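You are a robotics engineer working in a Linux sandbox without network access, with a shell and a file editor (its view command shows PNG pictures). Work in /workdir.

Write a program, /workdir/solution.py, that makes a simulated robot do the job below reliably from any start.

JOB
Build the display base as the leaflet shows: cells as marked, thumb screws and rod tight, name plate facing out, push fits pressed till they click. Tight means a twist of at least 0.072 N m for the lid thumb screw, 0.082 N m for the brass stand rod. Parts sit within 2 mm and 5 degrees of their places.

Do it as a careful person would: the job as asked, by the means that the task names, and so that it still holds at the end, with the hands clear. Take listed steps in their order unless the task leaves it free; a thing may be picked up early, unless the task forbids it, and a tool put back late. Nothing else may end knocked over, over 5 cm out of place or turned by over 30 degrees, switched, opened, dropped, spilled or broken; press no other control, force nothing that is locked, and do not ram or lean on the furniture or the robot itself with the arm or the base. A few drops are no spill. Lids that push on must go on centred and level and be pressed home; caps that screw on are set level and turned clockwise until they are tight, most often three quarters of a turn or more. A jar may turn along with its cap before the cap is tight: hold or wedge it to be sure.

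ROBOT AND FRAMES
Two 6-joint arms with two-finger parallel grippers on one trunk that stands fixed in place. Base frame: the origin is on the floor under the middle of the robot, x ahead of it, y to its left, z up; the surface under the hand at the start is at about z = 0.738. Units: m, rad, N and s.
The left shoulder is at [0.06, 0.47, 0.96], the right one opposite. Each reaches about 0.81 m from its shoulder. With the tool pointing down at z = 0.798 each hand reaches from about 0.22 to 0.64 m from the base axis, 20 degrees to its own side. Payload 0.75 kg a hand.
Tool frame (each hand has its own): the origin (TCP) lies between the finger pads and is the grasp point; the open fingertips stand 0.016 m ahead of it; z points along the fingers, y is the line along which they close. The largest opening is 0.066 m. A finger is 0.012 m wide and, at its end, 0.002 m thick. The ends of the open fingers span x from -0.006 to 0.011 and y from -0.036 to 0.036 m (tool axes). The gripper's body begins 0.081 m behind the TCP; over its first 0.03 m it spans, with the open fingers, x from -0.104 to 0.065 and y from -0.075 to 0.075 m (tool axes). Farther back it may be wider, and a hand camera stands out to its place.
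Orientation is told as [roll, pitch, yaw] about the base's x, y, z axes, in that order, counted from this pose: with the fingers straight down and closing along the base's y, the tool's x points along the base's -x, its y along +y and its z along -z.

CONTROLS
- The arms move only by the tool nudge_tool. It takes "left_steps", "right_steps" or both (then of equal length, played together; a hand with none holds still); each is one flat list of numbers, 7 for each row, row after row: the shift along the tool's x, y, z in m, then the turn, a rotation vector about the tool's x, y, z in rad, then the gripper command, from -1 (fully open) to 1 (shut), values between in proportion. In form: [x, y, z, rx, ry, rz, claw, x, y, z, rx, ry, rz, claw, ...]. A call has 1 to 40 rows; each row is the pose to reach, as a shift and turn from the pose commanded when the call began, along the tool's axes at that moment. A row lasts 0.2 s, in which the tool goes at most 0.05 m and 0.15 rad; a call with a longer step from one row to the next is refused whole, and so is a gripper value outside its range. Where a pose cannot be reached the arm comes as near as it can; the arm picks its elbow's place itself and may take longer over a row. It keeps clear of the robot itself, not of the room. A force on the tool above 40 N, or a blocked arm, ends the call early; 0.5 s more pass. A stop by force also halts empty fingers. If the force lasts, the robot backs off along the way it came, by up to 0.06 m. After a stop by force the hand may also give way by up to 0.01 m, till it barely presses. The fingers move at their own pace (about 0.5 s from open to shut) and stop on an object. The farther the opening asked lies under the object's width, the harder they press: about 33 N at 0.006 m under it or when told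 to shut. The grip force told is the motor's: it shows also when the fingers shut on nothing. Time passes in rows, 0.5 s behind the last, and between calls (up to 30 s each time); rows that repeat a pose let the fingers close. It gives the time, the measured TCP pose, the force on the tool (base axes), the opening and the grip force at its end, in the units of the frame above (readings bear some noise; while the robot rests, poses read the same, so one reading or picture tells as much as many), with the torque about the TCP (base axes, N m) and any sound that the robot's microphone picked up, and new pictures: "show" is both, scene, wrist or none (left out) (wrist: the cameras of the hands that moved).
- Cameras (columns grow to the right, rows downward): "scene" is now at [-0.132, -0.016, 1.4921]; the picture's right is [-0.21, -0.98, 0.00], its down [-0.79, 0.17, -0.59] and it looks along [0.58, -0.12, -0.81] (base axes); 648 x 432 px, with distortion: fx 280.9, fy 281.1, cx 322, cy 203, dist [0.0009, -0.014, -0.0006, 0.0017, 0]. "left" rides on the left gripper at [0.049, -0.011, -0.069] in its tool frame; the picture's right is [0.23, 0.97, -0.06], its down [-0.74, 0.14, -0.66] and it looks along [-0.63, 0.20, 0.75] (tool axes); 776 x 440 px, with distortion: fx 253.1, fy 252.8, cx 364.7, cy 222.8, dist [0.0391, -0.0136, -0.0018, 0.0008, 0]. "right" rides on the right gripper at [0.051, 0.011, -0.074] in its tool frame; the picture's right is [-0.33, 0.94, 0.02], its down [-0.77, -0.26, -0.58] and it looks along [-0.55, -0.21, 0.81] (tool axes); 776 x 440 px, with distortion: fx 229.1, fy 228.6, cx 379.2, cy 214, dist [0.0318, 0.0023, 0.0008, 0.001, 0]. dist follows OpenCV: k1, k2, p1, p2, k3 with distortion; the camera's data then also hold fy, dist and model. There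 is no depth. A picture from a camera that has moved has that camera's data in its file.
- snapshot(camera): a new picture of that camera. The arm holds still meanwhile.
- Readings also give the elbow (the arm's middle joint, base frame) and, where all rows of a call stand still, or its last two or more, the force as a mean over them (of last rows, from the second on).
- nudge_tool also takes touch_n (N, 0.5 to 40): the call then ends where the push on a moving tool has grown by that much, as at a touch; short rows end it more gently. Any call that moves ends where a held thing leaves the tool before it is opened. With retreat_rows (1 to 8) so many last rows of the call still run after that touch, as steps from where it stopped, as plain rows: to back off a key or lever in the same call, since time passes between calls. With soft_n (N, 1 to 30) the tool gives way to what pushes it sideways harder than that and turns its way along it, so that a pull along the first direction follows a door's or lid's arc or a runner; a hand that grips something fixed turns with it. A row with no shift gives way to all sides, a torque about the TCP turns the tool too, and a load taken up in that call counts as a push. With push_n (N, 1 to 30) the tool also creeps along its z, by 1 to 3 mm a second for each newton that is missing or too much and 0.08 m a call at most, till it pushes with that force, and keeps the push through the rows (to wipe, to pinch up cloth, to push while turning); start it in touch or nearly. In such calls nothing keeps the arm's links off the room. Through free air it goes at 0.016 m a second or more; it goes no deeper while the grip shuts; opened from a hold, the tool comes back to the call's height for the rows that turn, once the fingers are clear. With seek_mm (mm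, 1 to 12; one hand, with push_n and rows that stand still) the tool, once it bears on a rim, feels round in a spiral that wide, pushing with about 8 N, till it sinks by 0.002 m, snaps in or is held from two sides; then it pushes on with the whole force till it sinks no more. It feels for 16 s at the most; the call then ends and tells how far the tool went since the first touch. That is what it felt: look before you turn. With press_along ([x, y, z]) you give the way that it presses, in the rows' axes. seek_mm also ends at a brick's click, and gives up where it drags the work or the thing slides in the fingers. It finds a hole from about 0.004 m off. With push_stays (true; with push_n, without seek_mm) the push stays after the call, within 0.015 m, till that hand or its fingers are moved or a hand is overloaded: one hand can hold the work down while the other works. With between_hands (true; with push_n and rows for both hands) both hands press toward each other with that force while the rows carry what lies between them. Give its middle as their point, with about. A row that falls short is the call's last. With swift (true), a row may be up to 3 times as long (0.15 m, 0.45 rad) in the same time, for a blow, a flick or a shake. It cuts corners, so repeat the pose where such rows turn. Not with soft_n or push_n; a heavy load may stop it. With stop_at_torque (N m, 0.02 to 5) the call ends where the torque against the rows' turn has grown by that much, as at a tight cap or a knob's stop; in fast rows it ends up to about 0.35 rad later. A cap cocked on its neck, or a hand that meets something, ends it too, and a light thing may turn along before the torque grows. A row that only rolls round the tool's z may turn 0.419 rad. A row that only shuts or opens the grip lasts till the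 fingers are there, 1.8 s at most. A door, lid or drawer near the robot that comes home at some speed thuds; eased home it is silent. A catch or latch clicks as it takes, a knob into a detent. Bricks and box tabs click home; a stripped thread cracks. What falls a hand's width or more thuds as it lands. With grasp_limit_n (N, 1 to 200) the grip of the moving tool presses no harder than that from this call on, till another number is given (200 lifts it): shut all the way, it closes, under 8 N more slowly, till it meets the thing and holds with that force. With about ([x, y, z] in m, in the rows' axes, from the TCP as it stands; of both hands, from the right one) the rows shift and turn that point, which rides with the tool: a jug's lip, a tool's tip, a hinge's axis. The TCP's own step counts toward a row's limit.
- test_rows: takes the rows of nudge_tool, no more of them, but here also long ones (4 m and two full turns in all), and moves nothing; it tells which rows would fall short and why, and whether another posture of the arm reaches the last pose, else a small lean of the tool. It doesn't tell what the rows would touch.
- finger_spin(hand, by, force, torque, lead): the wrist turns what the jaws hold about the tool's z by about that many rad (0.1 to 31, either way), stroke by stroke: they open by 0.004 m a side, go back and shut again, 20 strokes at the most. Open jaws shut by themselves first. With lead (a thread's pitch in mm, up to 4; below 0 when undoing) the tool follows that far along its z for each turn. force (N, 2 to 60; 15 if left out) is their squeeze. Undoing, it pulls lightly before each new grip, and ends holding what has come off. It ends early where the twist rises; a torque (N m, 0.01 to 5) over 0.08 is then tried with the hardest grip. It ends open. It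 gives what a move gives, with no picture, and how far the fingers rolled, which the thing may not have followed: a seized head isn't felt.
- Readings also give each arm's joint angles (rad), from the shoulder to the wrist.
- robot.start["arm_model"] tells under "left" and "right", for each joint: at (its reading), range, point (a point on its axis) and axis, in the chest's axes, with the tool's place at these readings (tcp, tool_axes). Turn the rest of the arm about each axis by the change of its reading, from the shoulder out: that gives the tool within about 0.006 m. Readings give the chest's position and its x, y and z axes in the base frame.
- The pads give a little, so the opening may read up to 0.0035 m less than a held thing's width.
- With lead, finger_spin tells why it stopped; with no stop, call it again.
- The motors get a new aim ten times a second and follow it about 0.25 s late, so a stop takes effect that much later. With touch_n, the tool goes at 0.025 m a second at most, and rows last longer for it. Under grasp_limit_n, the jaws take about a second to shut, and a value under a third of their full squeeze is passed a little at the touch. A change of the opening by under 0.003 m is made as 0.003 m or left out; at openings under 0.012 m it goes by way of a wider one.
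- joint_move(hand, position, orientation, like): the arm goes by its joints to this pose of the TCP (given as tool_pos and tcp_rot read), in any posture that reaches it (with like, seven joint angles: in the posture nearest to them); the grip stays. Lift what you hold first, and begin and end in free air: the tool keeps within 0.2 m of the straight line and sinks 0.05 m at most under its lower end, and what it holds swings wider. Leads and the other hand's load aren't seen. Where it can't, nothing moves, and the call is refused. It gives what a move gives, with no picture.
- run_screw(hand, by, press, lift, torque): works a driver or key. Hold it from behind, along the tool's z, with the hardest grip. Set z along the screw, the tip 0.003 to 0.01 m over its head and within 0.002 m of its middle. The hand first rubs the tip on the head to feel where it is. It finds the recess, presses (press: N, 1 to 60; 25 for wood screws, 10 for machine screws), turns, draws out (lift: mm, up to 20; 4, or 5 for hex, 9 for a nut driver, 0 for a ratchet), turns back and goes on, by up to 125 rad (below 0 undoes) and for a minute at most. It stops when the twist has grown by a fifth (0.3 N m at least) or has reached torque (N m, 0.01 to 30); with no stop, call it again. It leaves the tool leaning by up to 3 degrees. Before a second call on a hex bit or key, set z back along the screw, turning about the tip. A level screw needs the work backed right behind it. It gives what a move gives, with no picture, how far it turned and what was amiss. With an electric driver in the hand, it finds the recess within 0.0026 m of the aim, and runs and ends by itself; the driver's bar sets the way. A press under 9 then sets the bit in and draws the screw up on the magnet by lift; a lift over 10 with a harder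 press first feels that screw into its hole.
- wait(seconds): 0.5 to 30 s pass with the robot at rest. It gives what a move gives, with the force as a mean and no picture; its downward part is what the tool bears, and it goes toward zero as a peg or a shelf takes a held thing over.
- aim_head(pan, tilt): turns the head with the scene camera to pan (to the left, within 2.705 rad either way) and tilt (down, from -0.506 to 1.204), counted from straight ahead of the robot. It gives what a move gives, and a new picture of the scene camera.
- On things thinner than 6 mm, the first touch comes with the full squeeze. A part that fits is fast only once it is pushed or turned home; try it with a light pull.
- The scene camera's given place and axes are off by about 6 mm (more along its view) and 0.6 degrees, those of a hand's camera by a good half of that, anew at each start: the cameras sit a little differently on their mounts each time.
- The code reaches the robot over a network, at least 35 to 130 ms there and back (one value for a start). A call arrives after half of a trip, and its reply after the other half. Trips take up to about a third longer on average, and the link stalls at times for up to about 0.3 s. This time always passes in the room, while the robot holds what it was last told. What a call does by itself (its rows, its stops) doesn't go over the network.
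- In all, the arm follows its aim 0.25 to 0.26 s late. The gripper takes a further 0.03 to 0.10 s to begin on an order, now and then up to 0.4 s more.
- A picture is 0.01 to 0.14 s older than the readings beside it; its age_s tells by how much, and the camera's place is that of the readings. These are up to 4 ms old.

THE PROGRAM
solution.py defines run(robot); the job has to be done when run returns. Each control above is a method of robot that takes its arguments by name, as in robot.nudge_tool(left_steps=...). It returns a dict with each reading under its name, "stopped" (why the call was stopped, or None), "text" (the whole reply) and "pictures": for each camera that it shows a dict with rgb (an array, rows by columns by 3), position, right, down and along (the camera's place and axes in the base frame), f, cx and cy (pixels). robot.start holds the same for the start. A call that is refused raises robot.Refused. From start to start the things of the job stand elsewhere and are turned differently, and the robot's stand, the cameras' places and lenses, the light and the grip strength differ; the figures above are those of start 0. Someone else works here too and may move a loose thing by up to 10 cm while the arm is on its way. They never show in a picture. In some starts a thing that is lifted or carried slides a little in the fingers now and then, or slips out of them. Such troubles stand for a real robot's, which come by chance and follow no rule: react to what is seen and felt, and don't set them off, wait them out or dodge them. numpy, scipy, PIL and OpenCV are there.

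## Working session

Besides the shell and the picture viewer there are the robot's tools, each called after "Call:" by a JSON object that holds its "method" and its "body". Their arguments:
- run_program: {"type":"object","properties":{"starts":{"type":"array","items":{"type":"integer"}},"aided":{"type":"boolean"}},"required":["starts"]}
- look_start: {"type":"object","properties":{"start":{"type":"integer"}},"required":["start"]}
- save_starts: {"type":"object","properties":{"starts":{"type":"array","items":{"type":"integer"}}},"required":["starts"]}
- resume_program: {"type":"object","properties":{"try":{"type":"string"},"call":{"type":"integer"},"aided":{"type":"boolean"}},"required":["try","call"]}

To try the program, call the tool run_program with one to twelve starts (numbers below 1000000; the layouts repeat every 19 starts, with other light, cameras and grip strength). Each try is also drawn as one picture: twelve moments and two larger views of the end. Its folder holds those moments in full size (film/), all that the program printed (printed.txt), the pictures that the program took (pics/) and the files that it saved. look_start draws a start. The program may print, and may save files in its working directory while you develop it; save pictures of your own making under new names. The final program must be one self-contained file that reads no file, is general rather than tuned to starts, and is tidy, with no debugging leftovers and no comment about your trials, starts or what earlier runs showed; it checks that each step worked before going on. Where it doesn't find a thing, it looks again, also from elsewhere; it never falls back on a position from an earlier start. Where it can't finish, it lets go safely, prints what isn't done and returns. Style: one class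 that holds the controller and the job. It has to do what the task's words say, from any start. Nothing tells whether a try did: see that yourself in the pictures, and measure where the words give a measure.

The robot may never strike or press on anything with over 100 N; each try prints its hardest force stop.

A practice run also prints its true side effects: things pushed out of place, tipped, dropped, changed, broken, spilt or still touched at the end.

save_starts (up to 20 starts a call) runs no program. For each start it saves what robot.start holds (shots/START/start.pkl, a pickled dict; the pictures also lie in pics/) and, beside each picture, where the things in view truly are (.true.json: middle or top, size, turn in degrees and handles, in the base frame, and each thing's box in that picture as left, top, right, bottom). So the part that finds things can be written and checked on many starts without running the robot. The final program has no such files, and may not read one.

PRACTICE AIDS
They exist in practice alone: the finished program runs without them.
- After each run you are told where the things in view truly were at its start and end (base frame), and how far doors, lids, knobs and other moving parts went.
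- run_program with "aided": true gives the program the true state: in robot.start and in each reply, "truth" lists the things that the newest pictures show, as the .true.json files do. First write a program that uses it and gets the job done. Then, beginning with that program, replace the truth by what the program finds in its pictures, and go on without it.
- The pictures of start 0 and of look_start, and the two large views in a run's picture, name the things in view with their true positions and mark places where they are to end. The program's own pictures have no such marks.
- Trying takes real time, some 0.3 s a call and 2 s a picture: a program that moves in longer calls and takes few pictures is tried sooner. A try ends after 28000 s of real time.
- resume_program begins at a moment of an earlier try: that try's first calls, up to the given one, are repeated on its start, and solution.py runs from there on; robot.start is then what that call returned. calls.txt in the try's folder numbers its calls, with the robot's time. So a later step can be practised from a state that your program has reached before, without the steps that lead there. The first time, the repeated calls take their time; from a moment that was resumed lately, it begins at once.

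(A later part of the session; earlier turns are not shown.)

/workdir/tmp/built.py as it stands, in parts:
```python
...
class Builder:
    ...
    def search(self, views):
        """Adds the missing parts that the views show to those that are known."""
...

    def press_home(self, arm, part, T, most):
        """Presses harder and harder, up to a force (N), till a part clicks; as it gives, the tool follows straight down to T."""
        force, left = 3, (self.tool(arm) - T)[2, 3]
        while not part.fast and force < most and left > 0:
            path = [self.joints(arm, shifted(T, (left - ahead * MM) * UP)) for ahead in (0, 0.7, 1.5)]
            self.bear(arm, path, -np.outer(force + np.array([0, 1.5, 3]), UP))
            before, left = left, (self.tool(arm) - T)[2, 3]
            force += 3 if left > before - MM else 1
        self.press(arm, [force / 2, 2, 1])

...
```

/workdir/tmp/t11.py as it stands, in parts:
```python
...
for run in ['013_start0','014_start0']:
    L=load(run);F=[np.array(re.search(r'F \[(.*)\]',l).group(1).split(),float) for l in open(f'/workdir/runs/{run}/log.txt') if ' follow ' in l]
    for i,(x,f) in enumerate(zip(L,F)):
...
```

```bash
cd /workdir; for s in 19 20 22 28 30 32 33 34; do echo == $s; grep -E "TRIAL rod" runs/035_start$s/log.txt | sed 's/  */ /g;s/\[ /[/g;s/ \]/]/g;s/\. / /g;s/\.\]/]/g;s/TRIAL rod//; s/hov\[[^]]*\]//; s/ TRUE.*tilt/ t/;s/^\[[0-9]*\] *//' | cut -c1-175; done
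```

```text
== 19
8 0 0 OK  tch[-3.9 0.8 1.3] drg[4.3 -0.8 -3.8] str[4.2 -0.7 -8.7] low[-0.3 -0.4 -18.3] see[-0 -0.3 -18.1] piv -0.2 pitch -37 t 0
8 0 1.5 OK  tch[-3.1 -0.2 0.3] drg[2.1 -0.5 -5] str[3.2 0.2 -12] low[0.7 -0.1 -18.2] see[-0.2 -0.3 -17.9] piv -0.9 pitch -36 t 0
8 2 0 OK  tch[-2.9 -1 0.4] drg[-2.3 0.2 -0] str[-1.4 0.7 0.3] sp2[0.5 3.1 -7.4] low[0.4 -0.4 -18.3] see[0 1.1 -17.5] piv -0.2 pitch -35 t 0
8 3 1.5 OK  tch[-3.4 0.8 1.2] drg[0.5 -2.3 -3.3] str[-0.4 -3.1 -10.7] low[0.2 -1.7 -17.4] see[0.4 -2 -16.8] piv -0.1 pitch -33 t 0
8 0 1.5 OK  tch[-3.6 1.8 1.7] drg[1.4 0.1 1.1] str[1.8 -0.3 -1.5] sp2[2.5 -0.5 -7.7] low[-0.5 -0.1 -16.9] see[-0.3 0 -17.6] piv -0.1 pitch -33 t 0
0 0 0 OK  tch[1.9 0.1 -3] low[1.3 -0.2 -17.4] see[-0.1 -0.1 -17.5] piv -0.8 pitch -32 t 0
8 0 0 OK  tch[-3 0.8 0.8] drg[3.5 -0.1 -4.3] str[3.7 -0.3 -10.6] low[-0.2 -0.2 -17.7] see[-0.2 -0.1 -18] piv -0.1 pitch -32 t 0
8 0 1.5 OK  tch[-0.7 0.2 -4.3] drg[2.5 -0.7 -10.7] str[4.9 -0.1 -17.4] low[-0.5 -0.1 -17.5] see[3.1 0.8 -15.8] piv 0.6 pitch -30 t 0
8 2 0 OK  tch[-2.5 -0.7 2] drg[2.8 1.5 2.2] str[0.2 2.4 -4.5] low[-0.3 -1.8 -4.4] see[0.7 -3.1 -5.7] piv -1.2 pitch -33 t 4
8 3 1.5 OK  tch[-2.6 1.4 1] drg[-0.1 -2 0.3] str[-0.1 -5.3 -10] low[-0.5 -0.8 -17.2] see[0.5 -3.2 -16.2] piv 0.1 pitch -35 t 0
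8 0 1.5 OK  tch[-4.3 -0.8 2.5] drg[1.8 0.3 -1.5] str[3.5 0.1 -5.4] low[-0.6 0.6 -15.8] see[1.1 0.1 -16.7] piv 0.4 pitch -35 t 0
0 0 0 OK  tch[0.5 -0.6 -4.8] low[0.9 -0.2 -17.2] see[1 0.3 -17] piv 0.2 pitch -34 t 0
== 20
8 0 1.5 OK  tch[-3.4 0.4 0.4] drg[2.5 -0.3 -2.8] str[3.7 -0.6 -8.5] low[-0.3 -0.6 -17.8] see[-0.1 0 -17.7] piv -1.1 pitch -37 t 0
8 2 0 OK  tch[-1.9 0.9 0.7] drg[-0.3 -2.7 -2.2] str[-0.3 -3.2 -8.3] low[-0.1 -1.6 -17.4] see[-0.3 -0.2 -17.8] piv -1.4 pitch -35 t 0
8 3 1.5 OK  tch[-2.3 -0.9 0.6] drg[-0.5 4.1 -6.8] str[-0.7 4.5 -17.4] low[-0.2 1.1 -17.6] see[0.4 0.2 -17.6] piv -1.2 pitch -32 t 0
8 0 1.5 OK  tch[-5.4 -0.6 2] drg[3.2 0.2 -2.8] str[3.7 0.7 -8.4] low[-0 -0.2 -17.6] see[0.7 0.1 -17.2] piv 0.5 pitch -31 t 0
0 0 0 OK  tch[1.4 -1 -3.9] low[0.4 0.2 -17.6] see[0.3 0.3 -17.7] piv 0.0 pitch -32 t 0
8 0 0 OK  tch[-1.4 -0.2 -1.3] drg[2.8 -0.3 -3.4] str[4 -0 -9.7] low[2.5 0.4 -19] see[1.2 -0.2 -17.1] piv -0.4 pitch -28 t 0
8 0 1.5 OK  tch[-3.8 -1 0.7] drg[3.7 -0.1 -3.6] str[2.8 -0.2 -9] low[-1.4 -1.3 -17.6] see[0.9 0.1 -16.7] piv 0.5 pitch -27 t 0
8 2 0 OK  tch[-2 0 0.8] drg[-0.1 -2.2 -0.3] str[0.2 -2.3 -5.7] low[0.2 -1.1 -17.1] see[-0.1 0 -17.4] piv -1.9 pitch -27 t 0
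8 3 1.5 OK  tch[-2.3 -0.3 0.6] drg[0.6 2.4 -4.3] str[-0.8 4.4 -11.5] low[0.5 0.1 -17.9] see[-0 0 -17.4] piv -1.6 pitch -27 t 0
8 1 1.5 OK  tch[-3.6 -0.4 -7] drg[-3.9 -0.8 -14.7] str[0.5 -0.8 -16.9] low[1.1 -0.6 -17] see[4.3 0.2 -20.5] piv -2.9 pitch -32 t 0
0 0 0 NO  tch[-0.5 -0.1 0.5] sp2[3.5 2 -2.6] low[0 0.8 -2.8] see[0.1 1 -2.3] piv 0.2 pitch -29 t 4
8 0 0 NO  tch[-2.6 -0.2 0.8] drg[2.9 1.5 -1.5] str[1.6 0.5 -1.9] sp2[1.8 0.7 -1.9] sp3[3.3 1.1 -1.7] low[-0.2 0.6 -2.2] see[-0.4 0.5 -1.9] piv 0.0 pitch -30 t 3
8 0 1.5 NO  tch[-1.5 1.3 -1.3] drg[2.8 -0 -1.4] str[3.3 0.1 -2] sp2[1.8 0.3 -2] sp3[3.3 0.7 -1.9] low[-0.6 0.9 -1.9] see[-0.5 1.2 -1.8] piv 0.0 pitch -30 t 3
8 2 0 NO  tch[-1.6 -0.1 -1.6] drg[-0.1 -2.4 -1.7] str[0.5 -1.5 -2] sp2[1 -1.2 -2] sp3[0.8 -2 -2] low[0.4 -0.7 -2] see[0.6 -1.1 -1.7] piv 0.6 pitch -30 t 4
8 3 1.5 NO  tch[-3.1 -0.3 -1.8] drg[1.6 2.3 -1.9] str[1.3 1.5 -2.2] sp2[-0 1.3 -2.3] sp3[-1.3 2.1 -2.2] low[0.1 -0.9 -2.4] see[-0.4 0.3 -1.7] piv 1.2 pitch -30 t 4
8 1 1.5 NO  tch[-2.5 1.3 -1.8] drg[-0.2 -1.7 -2] str[-0.7 -2.2 -1.6] sp2[-1.7 -2 -1.8] sp3[-1.1 -1.7 -1.6] low[2.2 -1 -2.2] see[-2.9 -1.2 -2.2] piv 6.1 pitch -32 t 10
== 22
8 3 1.5 OK  tch[-1.8 1 0] drg[-0.1 -3.5 -5.6] str[0.4 -2.6 -12.2] low[-0.1 0.5 -17.8] see[-0.1 0.2 -17.7] piv -0.1 pitch -52 t 0
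== 28
== 30
0 0 0 OK  tch[0.6 -0.2 -0.8] sp2[2.8 -1.1 -5.7] low[0.5 -1.1 -17.3] see[0.1 -0.2 -17.2] piv -0.1 pitch -22 t 0
8 0 0 OK  tch[-3.2 0.1 0.3] drg[3.8 -0.1 -3.4] str[3.4 0.5 -8.3] low[-0.7 -0.3 -17.3] see[0.4 0 -17.3] piv 0.0 pitch -23 t 0
8 0 1.5 OK  tch[-2.3 -0 0.4] drg[4.5 -0.4 -3.3] str[4.2 0.2 -8.4] low[1.7 -0.3 -17.7] see[0.8 0 -16.9] piv -0.4 pitch -23 t 0
== 32
8 0 1.5 NO  tch[-6.9 -0 2.8] drg[-0.8 1.5 0.6] str[-3.5 0.7 0.6] sp2[-2.1 -0.9 3.2] sp3[-1.8 0.4 0.8] see[-1.2 0.2 1.2] piv 0.7 pitch -17 t 2
8 2 0 NO  tch[-2.3 4.7 3.7] drg[1.8 4.7 5.4] str[-0.3 2.3 6] sp2[-2.2 3.9 8.5] sp3[-1 2.7 8.2] see[-0.7 2.9 7.8] piv 0.0 pitch -18 t 1
8 3 1.5 NO  tch[-2 -4.8 1.4] drg[2.5 -3.7 1.7] str[0.6 -2.9 1.1] sp2[0.9 -3.2 1.2] sp3[2.6 -3.8 1.1] see[2.4 -0.2 0.8] piv 3.6 pitch -17 t 5
8 0 1.5 NO  tch[-7.1 -0.9 2.9] drg[-0.5 -0.7 1.7] str[-2.2 -0.8 2.2] sp2[-2.8 -2.3 2.2] sp3[-2.6 -2.4 3.1] see[-1.7 -2.4 2.6] piv 0.9 pitch -21 t 2
0 0 0 NO  tch[-5.7 0.3 3.6] sp2[-3 -1.6 5.1] sp3[-4.1 -2 9] see[-4.3 -2.2 8.7] piv 0.0 pitch -22 t 1
8 0 0 NO  tch[-6.6 0.9 3.3] drg[0.5 0.8 1.2] str[-1.7 -0.3 2.1] sp2[-1.8 -0.6 1.1] sp3[-2.9 -3.6 3.1] see[-1 -4 2.9] piv 1.7 pitch -22 t 2
8 0 1.5 NO  tch[-5.8 -2.8 2.7] drg[1.8 0.7 1.1] str[-1.9 0.9 2.1] sp2[-0.9 -0.2 1.3] sp3[-0.4 -1.9 2.5] see[1.6 -2 2.3] piv 1.8 pitch -24 t 3
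8 2 0 NO  tch[-1.2 4.2 4.8] drg[2.4 3.4 9.7] str[-0.6 1 11.3] sp2[-0.8 1.5 12.2] sp3[-2.1 0.6 12.6] see[-1.8 0.7 12.6] piv 0.0 pitch -26 t 1
8 3 1.5 NO  tch[-2.7 2.2 2.7] drg[1.7 1.3 3.6] str[-0.5 0 5] sp2[-2.1 1 6.5] sp3[-1.6 0.9 5.4] see[-1.7 0.6 5.4] piv 0.0 pitch -25 t 1
8 1 1.5 NO  tch[-7.7 -7.3 3.1] drg[-1.1 -1.7 2.8] str[-1.3 -0.3 4.6] sp2[-2.7 -2 6.4] sp3[-2.9 -2.1 7.8] see[-2.7 -2.2 7.9] piv 0.0 pitch -26 t 1
0 0 0 NO  tch[-8.2 -0.7 0.3] sp2[-2.3 -1.7 1.1] sp3[-2.9 -2.1 6.3] see[-2.9 -1.4 6.9] piv -0.2 pitch -26 t 1
8 0 0 OK  tch[1 -0.3 -1.4] drg[3.9 -0.3 -3] str[1 0.6 -6.7] low[3.7 0.8 -9.9] see[0.6 0.4 -9.8] piv 2.5 pitch -26 t 3
== 33
8 2 0 OK  tch[-2.5 0.6 1.6] drg[0.8 -2 -2.5] str[0.4 -2.5 -10] low[-0.9 0.3 -17.3] see[0.1 -1.9 -17.1] piv 1.6 pitch -77 t 0
8 2 1.5 OK  tch[-0.5 -0.8 -4.5] drg[0.8 -3.5 -10.8] str[0.4 -2.2 -17.6] low[0.1 -0.5 -17.7] see[1 -3.4 -17.4] piv 1.5 pitch -77 t 0
8 1 1.5 OK  tch[-2.3 -1.5 1.3] drg[-0.1 0.7 0.8] str[0.4 -0.3 0.9] sp2[2.7 2.1 -7.4] low[-1 0.2 -17.8] see[4.3 1.1 -17] piv 2.6 pitch -78 t 0
0 0 0 OK  tch[-1 -0.9 1.4] sp2[0.8 0.4 -2.9] low[-1 0.4 -16.5] see[3.5 2.4 -16.1] piv 2.4 pitch -79 t 1
8 0 0 OK  tch[-0.3 -1.2 2.2] drg[1.2 -0.7 2.2] str[-1 2.2 1.4] sp2[0.2 1.4 1.4] sp3[-3.6 0.5 -8] low[0.2 1.2 -16.8] see[-3.3 0.4 -16.7] piv 2.0 pitch -81 t 0
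8 0 1.5 OK  tch[-3.2 -0.1 0.4] drg[-2.2 0.6 -8] str[5.2 -6.2 -17.6] low[7.6 -5.2 -17.7] see[-5.7 -6.2 -10.6] piv 7.2 pitch -82 t 0
== 34
8 3 1.5 OK  tch[-1.8 0.9 1.3] drg[0.9 2.5 -3] str[0.3 1.9 -6.1] low[1.2 1.3 -17.2] see[0 -0.5 -17.7] piv -1.0 pitch -14 t 0
8 0 1.5 OK  tch[-3.2 -0.7 1.3] drg[1.4 -0.3 -1.2] str[2.7 -0.6 -5.8] low[0.3 0 -17.2] see[0.2 0 -17.7] piv -0.9 pitch -13 t 0
0 0 0 OK  tch[-1.5 -0.7 2.1] sp2[0.2 -0.6 1.3] sp3[1.7 -0.4 -4.8] low[0.1 -0.1 -17.1] see[-1.1 -0.1 -18.1] piv -0.9 pitch -12 t 0
8 0 0 OK  tch[-3.7 -0.3 1.2] drg[2.6 0 -2.2] str[2.5 -0.4 -5.8] low[1.6 0 -17] see[0.8 0.6 -16.7] piv -1.1 pitch -12 t 0
8 0 1.5 OK  tch[-3.6 0.3 1.6] drg[3.9 -0.6 -1.3] str[3.1 -0.7 -5.3] low[1 0.4 -17.1] see[0.6 0.2 -17.3] piv -0.9 pitch -11 t 0
8 2 0 NO  tch[-2.1 0 0.9] drg[0.7 0.2 5.9] str[-1.7 -1.3 3.4] sp2[-2.1 -1.5 0.8] sp3[-1.8 -0.8 1.7] see[-1.7 -4.7 3.5] piv 4.5 pitch -10 t 5
8 3 1.5 OK  tch[-2 -1.5 1.7] drg[0.8 1.2 -1.9] str[0.1 1.1 -5.9] low[-0.1 0.9 -16.8] see[0.2 -1 -17.5] piv -1.3 pitch -15 t 0
8 0 1.5 OK  tch[-4.1 -1.3 1.9] drg[1.9 -0.6 0.4] str[2.9 -0.3 -1.6] sp2[1.7 -1.7 -3.9] low[-1.3 -1 -9.5] see[-0 -0.2 -9.2] piv 1.5 pitch -16 t 2
0 0 0 OK  tch[0.2 -0.5 -1.1] sp2[3 -1.1 -4.5] low[0.9 -0.2 -16.9] see[-0.2 -0.1 -17.7] piv -0.9 pitch -17 t 0
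8 0 0 OK  tch[-2.5 0 1.2] drg[4 0.5 -2.7] str[4 0.7 -6.8] low[0.7 -0.2 -17] see[-0.1 -0 -17.6] piv -0.5 pitch -18 t 0
8 0 1.5 OK  tch[-2.7 -0.5 1.1] drg[3.9 -0.4 -2.1] str[4.3 -0.7 -7.5] low[1 0 -17.3] see[0.4 0.1 -18] piv -0.7 pitch -17 t 0
8 2 0 OK  tch[-1.8 -1.5 0.7] drg[0.4 1 0.9] str[0 2 0.9] sp2[0.6 3 -2.2] sp3[0.7 3 -5.3] low[-0.3 1.1 -17.5] see[0.2 -0.3 -17.8] piv -1.1 pitch -17 t 0
```

```bash
cd /workdir; cat > dev/short.py <<'EOF'
"""short.py RUN kind [regex]: one line per pick/poke with compact offsets"""
import sys,re
run,kind=sys.argv[1:3];on=False;out=''
for l in open(f'/workdir/runs/{run}/log.txt'):
    l=re.sub(r' +',' ',l).replace('[ ','[').replace(' ]',']').replace('. ',' ').replace('.]',']').strip();w=l.split()
    if len(w)<2: continue
    if w[1]=='=====': on=w[3]==kind;continue
    if not on: continue
    if w[1]=='>>' and w[2] not in('above','press','twist'):
        v=re.search(r'\[(\S+) (\S+) ([^ \]]+)',l[7:]);f=re.search(r'F \[(.*?)\]',l).group(1).split()
        out+=' %s(%s,%s,%s)'%({'press_home':w[3],'rub':'r','lowered':'L'}.get(w[2],w[2]),*v.groups())+('F%.0f/%.0f'%(float(f[2]),(float(f[0])**2+float(f[1])**2)**.5) if len(sys.argv)>3 else '')
    elif w[1]=='PICK': out+='\n'+w[0]+' PICK '+w[3][0]+' '+w[6]+' '+re.search(r'tilt \[.*?\]',l).group(0)
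    elif w[1]=='POKE': out+='\n  '+w[0]+' POKE'
    elif w[1] in('BEFORE','AFTER','SEATED'):
        m=re.search(r'TRUE \[(.*?)\].*tilt (\d+)',l);out+=' <%s%s>'%(w[2] if w[1]=='SEATED' else '',' z%s t%s'%(m.group(1).split()[2],m.group(2)) if m else '')
    elif w[1]=='TEXT' and 'heard' in l: out+=' '+re.search(r'heard: (\w+)',l).group(1).upper()
    elif w[1] in('SETBACK','GIVE','REPLAN'): out+=' !!'+re.sub(r'stopped in row.*?hand\):','',' '.join(w[1:]))[:70]
print('==',run,out)
EOF
for s in 19 20 22 30 32 33 34; do python dev/short.py 035_start$s lamp; done
```

```text
== 035_start19 
[361] PICK r True tilt [-14, -15] L(0.1,-0.2,7.5) r(0.9,-0.8,6.1) < z48 t10> 6(0.9,-0.8,5) 7(0.4,-0.2,3.2) 8(0.2,0.3,1.3) SNAP 9(0.2,0.2,0.5) < z44 t6>
[390] PICK r True tilt [-30, -30] L(-1,1.3,7.3) r(0.3,-0.5,6.9) r(0.4,-0.1,5.6) < z48 t13> 6(0.3,0.7,4.7) 9(0.4,0.9,4.5) 12(0.5,1,4.3) 15(0.9,0.8,4.2) 18(1.1,0.3,3.4) 21(1.2,-1.8,0.7) SNAP 22(1.5,-3.9,-5.6) < z43 t0>
== 035_start20 
[393] PICK r True tilt [-8, -7] L(-0.1,0.6,5.6) < z50 t0> 6(0,0.5,4.2) 7(0,0.5,3.7) SNAP 10(0.3,0.5,0.9) < z45 t1>
[420] PICK l False tilt [8, -7] !!SETBACK the left arm can't reach that far travel<put_down<fetch<place<
[444] PICK l False tilt [-7, -7]
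[459] PICK r True tilt [0, 0] L(0.2,-0.1,5.3) < z50 t3> 6(0.1,0,4.6) 9(0.4,-0.4,3.6) SNAP 10(0.4,-0.3,-0.2) < z44 t2>
== 035_start22 
[281] PICK r True tilt [0, 0] L(-0.4,0.3,6.9) r(0.4,-0.5,6.2) < z48 t1> 6(0.4,-0.2,5.4) 9(0.3,0,3.9) 10(0.1,0.2,3.5) SNAP 13(0.4,-0.2,0.2) < z42 t2>
[310] PICK r True tilt [-7, -15] L(-0.5,0.1,6.6) r(0,-0.3,5.8) < z47 t0> 6(-0.1,0.7,5) 9(-0.2,0.4,2.4) SNAP 10(-0.5,0.8,0.5) < z42 t0>
== 035_start30 
[184] PICK r True tilt [-7, -7] L(-1.3,0.8,-1.3) < z42 t0> 6(-0.9,0.4,-1.3) 9(-0.5,0,-1.3) 12(-0.5,-0,-1.4) 15(-0.1,-0.2,-2.5) 16(-0.1,-0.1,-2.6) 19(-0,-0.2,-2.6) 22(0,-0.2,-2.6) < z42 t0> <True z42 t0>
  [220] POKE < z42 t0> 6(-50.1,25.9,47.8) 7(-50.2,26,47.7) 10(-50.3,26.1,47.6) 13(-50.1,26.1,47.6) 16(-50.1,26,47.6) 19(-50.1,26.2,47.5) 22(-50.2,26.1,47.5) 25(-50.2,26.3,47.4) 28(-50.1,25.8,47.9) !!SETBACK the right arm was stopped:  the force on the tool passed its l <True z42 t0>
  [244] POKE < z42 t0> 6(-47.2,27.9,48.2) 7(-46.9,27,48) 10(-47.1,27.2,47.9) 13(-46.8,27.1,48) 16(-46.9,27.2,47.9) 19(-47,27.4,47.8) 22(-46.7,27.2,47.9) 25(-46.8,27.3,47.8) 28(-46.6,27.2,47.9) 31(-46.6,27.3,47.8) 34(-46.5,27.3,47.8) < z42 t0> !!SETBACK the lamp does not click poke<fasten<build <True z42 t0>
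  [272] POKE < z42 t0> 6(-46.5,27.2,49) 7(-46.9,27.6,48.9) 10(-47,27.6,48.9) 13(-46.8,27.5,48.8) 16(-46.7,27.6,48.6) 19(-46.8,27.7,48.6) 22(-46.5,27.6,48.6) 25(-46.3,27.4,48.6) 28(-46.3,27.3,48.6) 31(-46.7,27.3,49.1) !!SETBACK the right arm was stopped:  the force on the tool passed its l !!GIVE UP lamp
[291] PICK l True tilt [-44, -45] L(3.7,2.3,8.4) r(-2.8,-0.5,0.3) < z42 t2> 6(-1.3,0.9,-0.3) 9(-1.4,0.8,-0.5) 12(-1.4,0.6,-0.6) 15(-1.9,0,-0.8) 18(-3.8,-1.4,-1.6) 21(-4,-1.5,-2) < z43 t0> <True z42 t0>
  [328] POKE < z42 t2> 6(45.6,28,48.1) 9(45.5,28.1,48.1) 12(45.5,28.1,48.1) 15(45.8,27.9,48) 18(45.8,27.9,48) 21(45.8,28,47.9) 24(45.8,28,47.9) 27(45.7,28.1,47.8) 30(45.5,27.9,48.3) !!SETBACK the right arm was stopped:  the force on the tool passed its l <False z42 t0>
[359] PICK r True tilt [0, 0] L(0.2,1.2,5.1) < z48 t2> 6(0.1,1.1,4.6) 9(0.1,1,4.4) 12(0.4,1,2.7) 13(0.3,0.7,1.5) 14(0.4,0.7,-0.5) 15(1,-0.3,-5.1) < z45 t7> <True z45 t7>
  [389] POKE < z45 t7> 6(22.4,28.9,51.3) 9(22.4,29,51.2) 12(21.9,29.4,50.8) 15(21.9,29.6,50.6) 18(21.9,29.5,50.5) SNAP 21(22.5,28.7,47.2) < z42 t2>
== 035_start32 
[281] PICK l True tilt [-8, -7] L(2.7,3.1,6.8) r(0.8,1.2,5.6) < z49 t5> 6(1,1.3,4.9) 9(0.8,1.4,3.6) 10(0.9,1.4,3.4) 13(1.2,1.4,2.3) SNAP 14(0.6,0.7,-1.2) < z45 t2>
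[314] PICK r True tilt [-7, -7] L(-0.2,-0.2,6.9) r(0.2,-0.8,6.4) r(0.4,-0.7,5.3) < z47 t1> 6(0.4,-0.8,5.1) 9(0.4,-0.8,4.9) SNAP 12(0.7,-1.2,0.6) < z43 t1>
== 035_start33 
[410] PICK r True tilt [-6, -7] L(0.5,-1.4,6.8) r(0.3,-1.2,5.1) < z46 t6> 6(0.2,-1.4,4.4) 9(0.5,-1.5,2.7) 10(0.6,-1.3,2.4) SNAP 13(1.2,-2,-1.4) < z42 t0>
[437] PICK r True tilt [-37, -38] L(-0.4,0.7,6.9) r(-0.2,0.6,6.3) r(0.5,-0.1,6.1) < z47 t4> 6(-0.1,0.3,6) 9(-0.2,0,5.4) 12(-0.1,0.3,4.5) 15(-0.3,0.5,3.6) 18(-0,0.2,1.8) 19(0.4,0.2,-0.2) 20(0.3,0.3,-0.4) < z44 t3> <True z44 t3>
  [467] POKE < z44 t3> 6(63.8,-5.2,50.3) 9(63.9,-5.2,50.2) SNAP 12(64.3,-5.2,47.8) < z42 t3>
== 035_start34 
[257] PICK l True tilt [-10, -15] L(0.4,0.9,1) < z41 t0> 6(0.8,1.4,0.8) 9(-0.3,0.4,0.6) 12(-0.5,-0.2,-1.2) 13(-0.9,-0.5,-3) < z41 t1> <True z41 t0>
  [289] POKE < z41 t0> 6(-64.6,-2.5,48.4) 9(-64.6,-2.6,48.3) 12(-64.6,-2.9,48.1) 15(-64.5,-2.8,48) 18(-64.5,-3,48.1) 21(-65.1,-3.8,48) 24(-65.1,-3.8,47.9) 27(-65.3,-4.1,47.7) 30(-65.4,-4.1,47.6) 33(-65.4,-4,48.9) !!SETBACK the left arm was stopped:  the force on the tool passed its li <True z41 t0>
  [313] POKE < z41 t0> 6(-64.8,-4.2,48.3) 9(-64.8,-4.1,48.2) 12(-64.5,-4.1,48) 15(-64.6,-4.2,47.9) 18(-64.7,-4.5,47.9) 21(-64.8,-4.6,47.7) 24(-65,-4.7,47.9) 27(-65.1,-5,47.8) 30(-65.5,-5.7,48) 33(-65.8,-5.7,48.8) !!SETBACK the left arm was stopped:  the force on the tool passed its li <True z41 t0>
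  [336] POKE < z41 t0> 6(-62.8,-6.7,48) 9(-63,-7.1,47.9) 12(-63,-7,47.9) 15(-63.9,-7.8,47.7) 18(-64.1,-8,47.7) 21(-64.1,-7.9,47.5) 24(-64.2,-8.3,47.3) 27(-64.2,-8.2,47.1) 30(-64.5,-8.7,49.5) !!SETBACK the left arm was stopped:  the force on the tool passed its li !!GIVE UP lamp
[353] PICK r True tilt [-14, -15] L(-0.2,1.2,1) < z41 t1> 6(-0.1,1,0.6) 9(0.3,0.5,0.1) 12(0.6,0.2,-1.3) 13(1.2,-0.3,-1.2) 16(1.3,-0.4,-1.3) 19(1.3,-0.6,-1.3) 22(1.3,-0.6,-1.4) < z44 t0> <True z41 t0>
  [390] POKE < z41 t0> 6(21.7,26.1,49.3) 7(21.7,26.2,49.2) 10(21.9,25.9,49.1) 13(22,25.7,49.1) 16(21.9,25.7,49) 19(23.8,24.4,49.1) 22(23.4,24.4,48.7) 25(24.1,23.8,48.8) 28(24.3,23.7,48.6) 31(31.9,16.8,33.6) !!SETBACK the right arm was stopped:  the force on the tool passed its l <False z41 t0>
[422] PICK r True tilt [-23, -22] L(-0.6,1,4.8) < z47 t1> 6(-0.5,0.8,4.3) 9(-0.2,0.2,3.2) 10(-0.2,0.2,2.7) SNAP 13(0.7,-0.8,-0.6) < z42 t5>
```

```bash
cd /workdir && wc -l src/*.py && cat src/q_seat.py
```

```text
   154 src/a_geom.py
   168 src/b_solid.py
   183 src/c_models.py
   182 src/d_vision.py
   211 src/e_find.py
   247 src/m_motion.py
   225 src/n_look.py
   127 src/o_plan.py
   119 src/p_handle.py
   175 src/q_seat.py
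    75 src/r_screw.py
   149 src/s_job.py
  2015 total
    # ------------------------------------------------------------ fitting parts

    def goal(self, step):
        """The pose in which a step's part has to end."""
        support = next(thing for thing in (self.box, *self.parts) if thing.kind == step.support)
        return support.pose @ pose(step.place, step.place[:3, 3] * self.scale * MM)

    def over(self, part, height, aside=(0, 0, 0), lean=(0, 0, 0)):
        """The pose of the tool that holds a part so high over its place, shifted aside and leaning."""
        P = self.goal(part.plan.step) @ part.plan.twin
        return stepped(P, np.r_[height * UP + aside, lean]) @ inv(part.in_hand)

    def offset(self, arm):
        """Where the load is, seen from its place."""
        part = arm.load
        return (self.tool(arm) @ part.in_hand - self.goal(part.plan.step))[:3, 3]

    def height(self, arm):
        return self.offset(arm)[2]

    def lower(self, arm, height, aside):
        """Feels the way down from a height in short steps, till the load rests on something."""
        while height > -2 * MM:
            self.slide(arm, self.over(arm.load, height - 4.5 * MM, aside), 0.002, free=False)
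            if self.height(arm) > height - 2 * MM:
                return
            height = self.height(arm)

    def rub(self, arm, poses, push):
        """Drags the load over what it rests on, through some poses of the tool and under a push (N)."""
        tip = arm.load.in_hand[:3, 3]
        drags = unit(np.diff([apply(T, tip) * (1, 1, 0) for T in poses + poses[-1:]], axis=0))
        self.bear(arm, [self.joints(arm, T) for T in poses], push * (0.25 * drags - UP), tip)

    def wiggle(self, arm, radius, push):
        """Rubs the load round its place in a spiral, out and in again, so that it drops into its seat."""
        part, height, count = arm.load, self.height(arm), np.arange(38)
        sizes = radius * np.interp(count, (0, 28, 37), (0, 1, 0))
        asides = sizes[:, None] * np.c_[np.cos(0.7 * count), np.sin(0.7 * count), 0 * count]
        angles = 5 * sizes * np.sin(0.45 * count) * (SYMMETRY[part.kind] < ROUND)
        self.rub(arm, [self.over(part, height, aside, angle * UP) for aside, angle in zip(asides, angles)], push)

    def feel_for_hole(self, arm, attempt):
        """Rubs the leaning load's lower edge over its hole, stands it up where it catches and tells whether it sank."""
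        part = arm.load
        fit, tip, obstacles = FITS[part.kind], part.in_hand[:3, 3], self.scenery() + self.furniture
        across, reach, ramp = unit(self.tool(arm)[:3, 1] * (1, 1, 0)), (3.5 + attempt) * MM, np.linspace(0, 1, 25)

        def leaning(way, spot, share=1.0):
            return self.over(part, 0, spot, share * fit.lean * np.cross(UP, way))

        def awkwardness(way):
            T = leaning(way, (fit.rim - 4 * MM) * UP)
            q = self.joints(arm, T)
            return math.inf if q is None else self.strain(q, T) - self.room(T, arm.width, obstacles) / MM

        def rub(advance, sink, straighten):
            start = self.offset(arm) - (not straighten) * (self.offset(arm) @ across) * across
            path = [self.joints(arm, leaning(way, start + k * (advance * way - sink * UP), 1 - k * straighten)) for k in ramp]
            self.bear(arm, path, np.outer((4 - 3 * ramp) * np.sin(6 * math.pi * ramp), across) - 2 * UP, tip)

        easier, harder = sorted((side * np.cross(UP, across) for side in (1, -1)), key=awkwardness)
        way = harder if attempt % 2 and awkwardness(harder) < awkwardness(easier) + 1.5 else easier
        self.settle(arm, leaning(way, (fit.rim + 3 * MM) * UP - reach * way), tip, 0.6 * MM, 3)
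        self.slide(arm, leaning(way, (fit.rim - 4.5 * MM) * UP - reach * way), 0.002, free=False)
        level, spots = max(self.height(arm), fit.rim - 2.5 * MM), [self.offset(arm)]
        while spots[-1] @ way < reach and len(spots) < 6 + attempt:
            held_up = len(spots) > 2 and (spots[-1] - spots[-2]) @ way < MM
            if level - spots[-1][2] > (0.7 if held_up else 1.5) * MM:
                break
            rub(2.2 * MM, 0.7 * MM, 0)
            spots.append(self.offset(arm))
        rub(0, 1.5 * MM, 1)
        if self.height(arm) > level - 3 * MM:
            self.wiggle(arm, 4, self.offset(arm) * (1, 1, 0))
        if self.height(arm) < level - 1.5 * MM:
            self.lower(arm, self.height(arm), self.offset(arm) * (0.5, 0.5, 0))
        if level - 3 * MM > self.height(arm) > fit.inside / 2:
            self.wiggle(arm, 4, self.offset(arm) * (0.5, 0.5, 0))
        self.press(arm, [2, 1])
        return self.height(arm) < level - 3 * MM

    def press_home(self, arm, part, T, most):
        """Presses harder and harder, up to a force (N), till a part clicks; as it gives, the tool follows straight down to T."""
        force, left = 3, (self.tool(arm) - T)[2, 3]
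        while not part.fast and force < most and left > 0:
            path = [self.joints(arm, shifted(T, (left - ahead * MM) * UP)) for ahead in (0, 0.7, 1.5)]
            self.bear(arm, path, -np.outer(force + np.array([0, 1.5, 3]), UP))
            before, left = left, (self.tool(arm) - T)[2, 3]
            force += 3 if left > before - MM else 1
        self.press(arm, [force / 2, 2, 1])

    def push_in(self, arm, attempt):
        """Lowers the load straight into its seat, presses it and tells whether it went in."""
        part = arm.load
        fit, aside = FITS[part.kind], (0, 1.5, -1.5, 3, -3)[attempt] * MM * np.cross(UP, self.tool(arm)[:3, 1])
        self.settle(arm, self.over(part, fit.rim + 3 * MM, aside), part.in_hand[:3, 3], 0.4 * MM, 3)
        self.lower(arm, fit.rim, aside)
        for radius in (2 * MM, 3.5 * MM):
            if not part.fast and fit.inside < self.height(arm) < fit.rim + 3 * MM:
                self.wiggle(arm, radius, 4)
        self.press_home(arm, part, self.over(part, -3 * MM), fit.force if self.height(arm) < fit.inside + 4 * MM else 0)
        self.check_hold(arm, self.observe(arm))
        return part.fast or self.height(arm) < fit.inside

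    def face_seat(self, arm):
        """Of the turns in which the load fits its seat, takes the one that best suits the hold as it has come out."""
        part, obstacles, options = arm.load, self.scenery() + self.furniture, []
        fit, planned = FITS[part.kind], part.plan.twin
        for k in range(SYMMETRY[part.kind]):
            part.plan.twin = planned @ pose(rz(2 * math.pi * k / SYMMETRY[part.kind]))
            T = self.over(part, 0)
            ends = [self.joints(arm, shifted(T, height * UP)) for height in (0, fit.rim + 0.035)]
            if all(q is not None for q in ends):
                cost = max(self.strain(q, T) for q in ends) + 4 * T[2, 1] ** 2 + 0.15 * bool(k)
                options.append((cost + 0.2 * (3 - self.room(T, part.plan.release, obstacles) / MM) ** 2, k, part.plan.twin))
        part.plan.twin = min(options)[2] if options else planned

    def insert(self, arm):
        """Brings the load into its seat and lets go."""
        part = arm.load
        fit, enter = FITS[part.kind], self.feel_for_hole if part.kind in THREADS else self.push_in
        self.face_seat(arm)
        self.travel(arm, self.over(part, fit.rim + 0.03))
        self.check_hold(arm, self.observe(arm))
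        self.settle(arm, self.over(part, fit.rim + 6 * MM), part.in_hand[:3, 3], 2 * MM, 2)
        for attempt in range(5):
            self.check_hold(arm, self.observe(arm))
            if self.room(self.over(part, fit.inside - 2 * MM), arm.width, self.scenery()) < -1.5 * MM:
                raise Setback(f"the {part.kind} sits badly in the fingers")
            if enter(arm, attempt):
                part.step = part.plan.step
                return self.release(arm)
            self.lift(arm, max(fit.rim - self.height(arm), 0) + 6 * MM)
        raise Setback(f"the {part.kind} does not find its seat")

    def seated(self, views, part):
        """Whether pictures show a part in the seat where it was let go; they also tell how deep."""
        goal, fit = self.goal(part.step) @ part.plan.twin, FITS[part.kind]
        part.pose, lean = shifted(goal, fit.inside / 3 * UP), 2 + 0.6 * fit.lean / DEG
        part.pose, share = self.refit(views, part, spread((0.6, 0.6, 1 + fit.inside / MM / 3), (lean, lean, 1)), np.zeros(3))
        miss = step_between(goal, part.pose)
        return share > 0.5 and norm(miss[:2]) < 2.5 * MM and miss[2] < fit.inside + MM

    def poke(self, part):
        """Presses a part home with the fingertips; the board takes the push through its cap once that is on."""
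        top = next((other for other in self.parts if (part.kind, other.kind) == ("board", "cap") and other.step), part)
        options, obstacles = [], self.scenery(top) + self.furniture
        fold = SYMMETRY[top.kind]
        for grasp, k, arm in itertools.product(self.grasps(PRESSES[top.kind]), range(fold), self.arms.values()):
            hold = self.grasp_pose(grasp, pose(rz(2 * math.pi * k / fold)), 0)
            T = top.pose @ hold
            on_top = apply(T, TIP)[2] > top.pose[2, 3]
            q = self.joints(arm, shifted(T, 0.03 * UP)) if T[2, 2] < -0.6 and abs(T[2, 1]) < 0.15 and on_top else None
            if q is not None and q[2] > 0.55:
                corner = np.array([np.clip(-25 * T[2, 0], -4.5, 4.5), 0, 0]) * MM
                cost = 3 * self.strain(q, T) + 0.1 * norm(q - arm.q) + 0.5 * arm.parked
                options.append((cost, len(options), arm, hold @ pose(p=-corner), grasp.width))
        for _, _, arm, hold, width in sorted(options):
            if self.room(top.pose @ hold, width, obstacles) > 0:
                break
        else:
            raise Setback(f"no hand can press the {part.kind}")
        self.open_to(self.call_up(arm), 0.04)
        self.travel(arm, shifted(top.pose @ hold, 0.025 * UP))
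        self.observe(arm)
        self.open_to(arm, width)
        self.settle(arm, shifted(top.pose @ hold, 6 * MM * UP), TIP, 0.7 * MM, 3)
        self.slide(arm, shifted(top.pose @ hold, -2 * MM * UP), 0.003, free=False)
        self.press_home(arm, part, shifted(top.pose @ hold, -10 * MM * UP), 32)
        self.open_to(arm, width + 5 * MM)
        self.lift(arm, 0.03)
        if not part.fast:
            raise Setback(f"the {part.kind} does not click")
```

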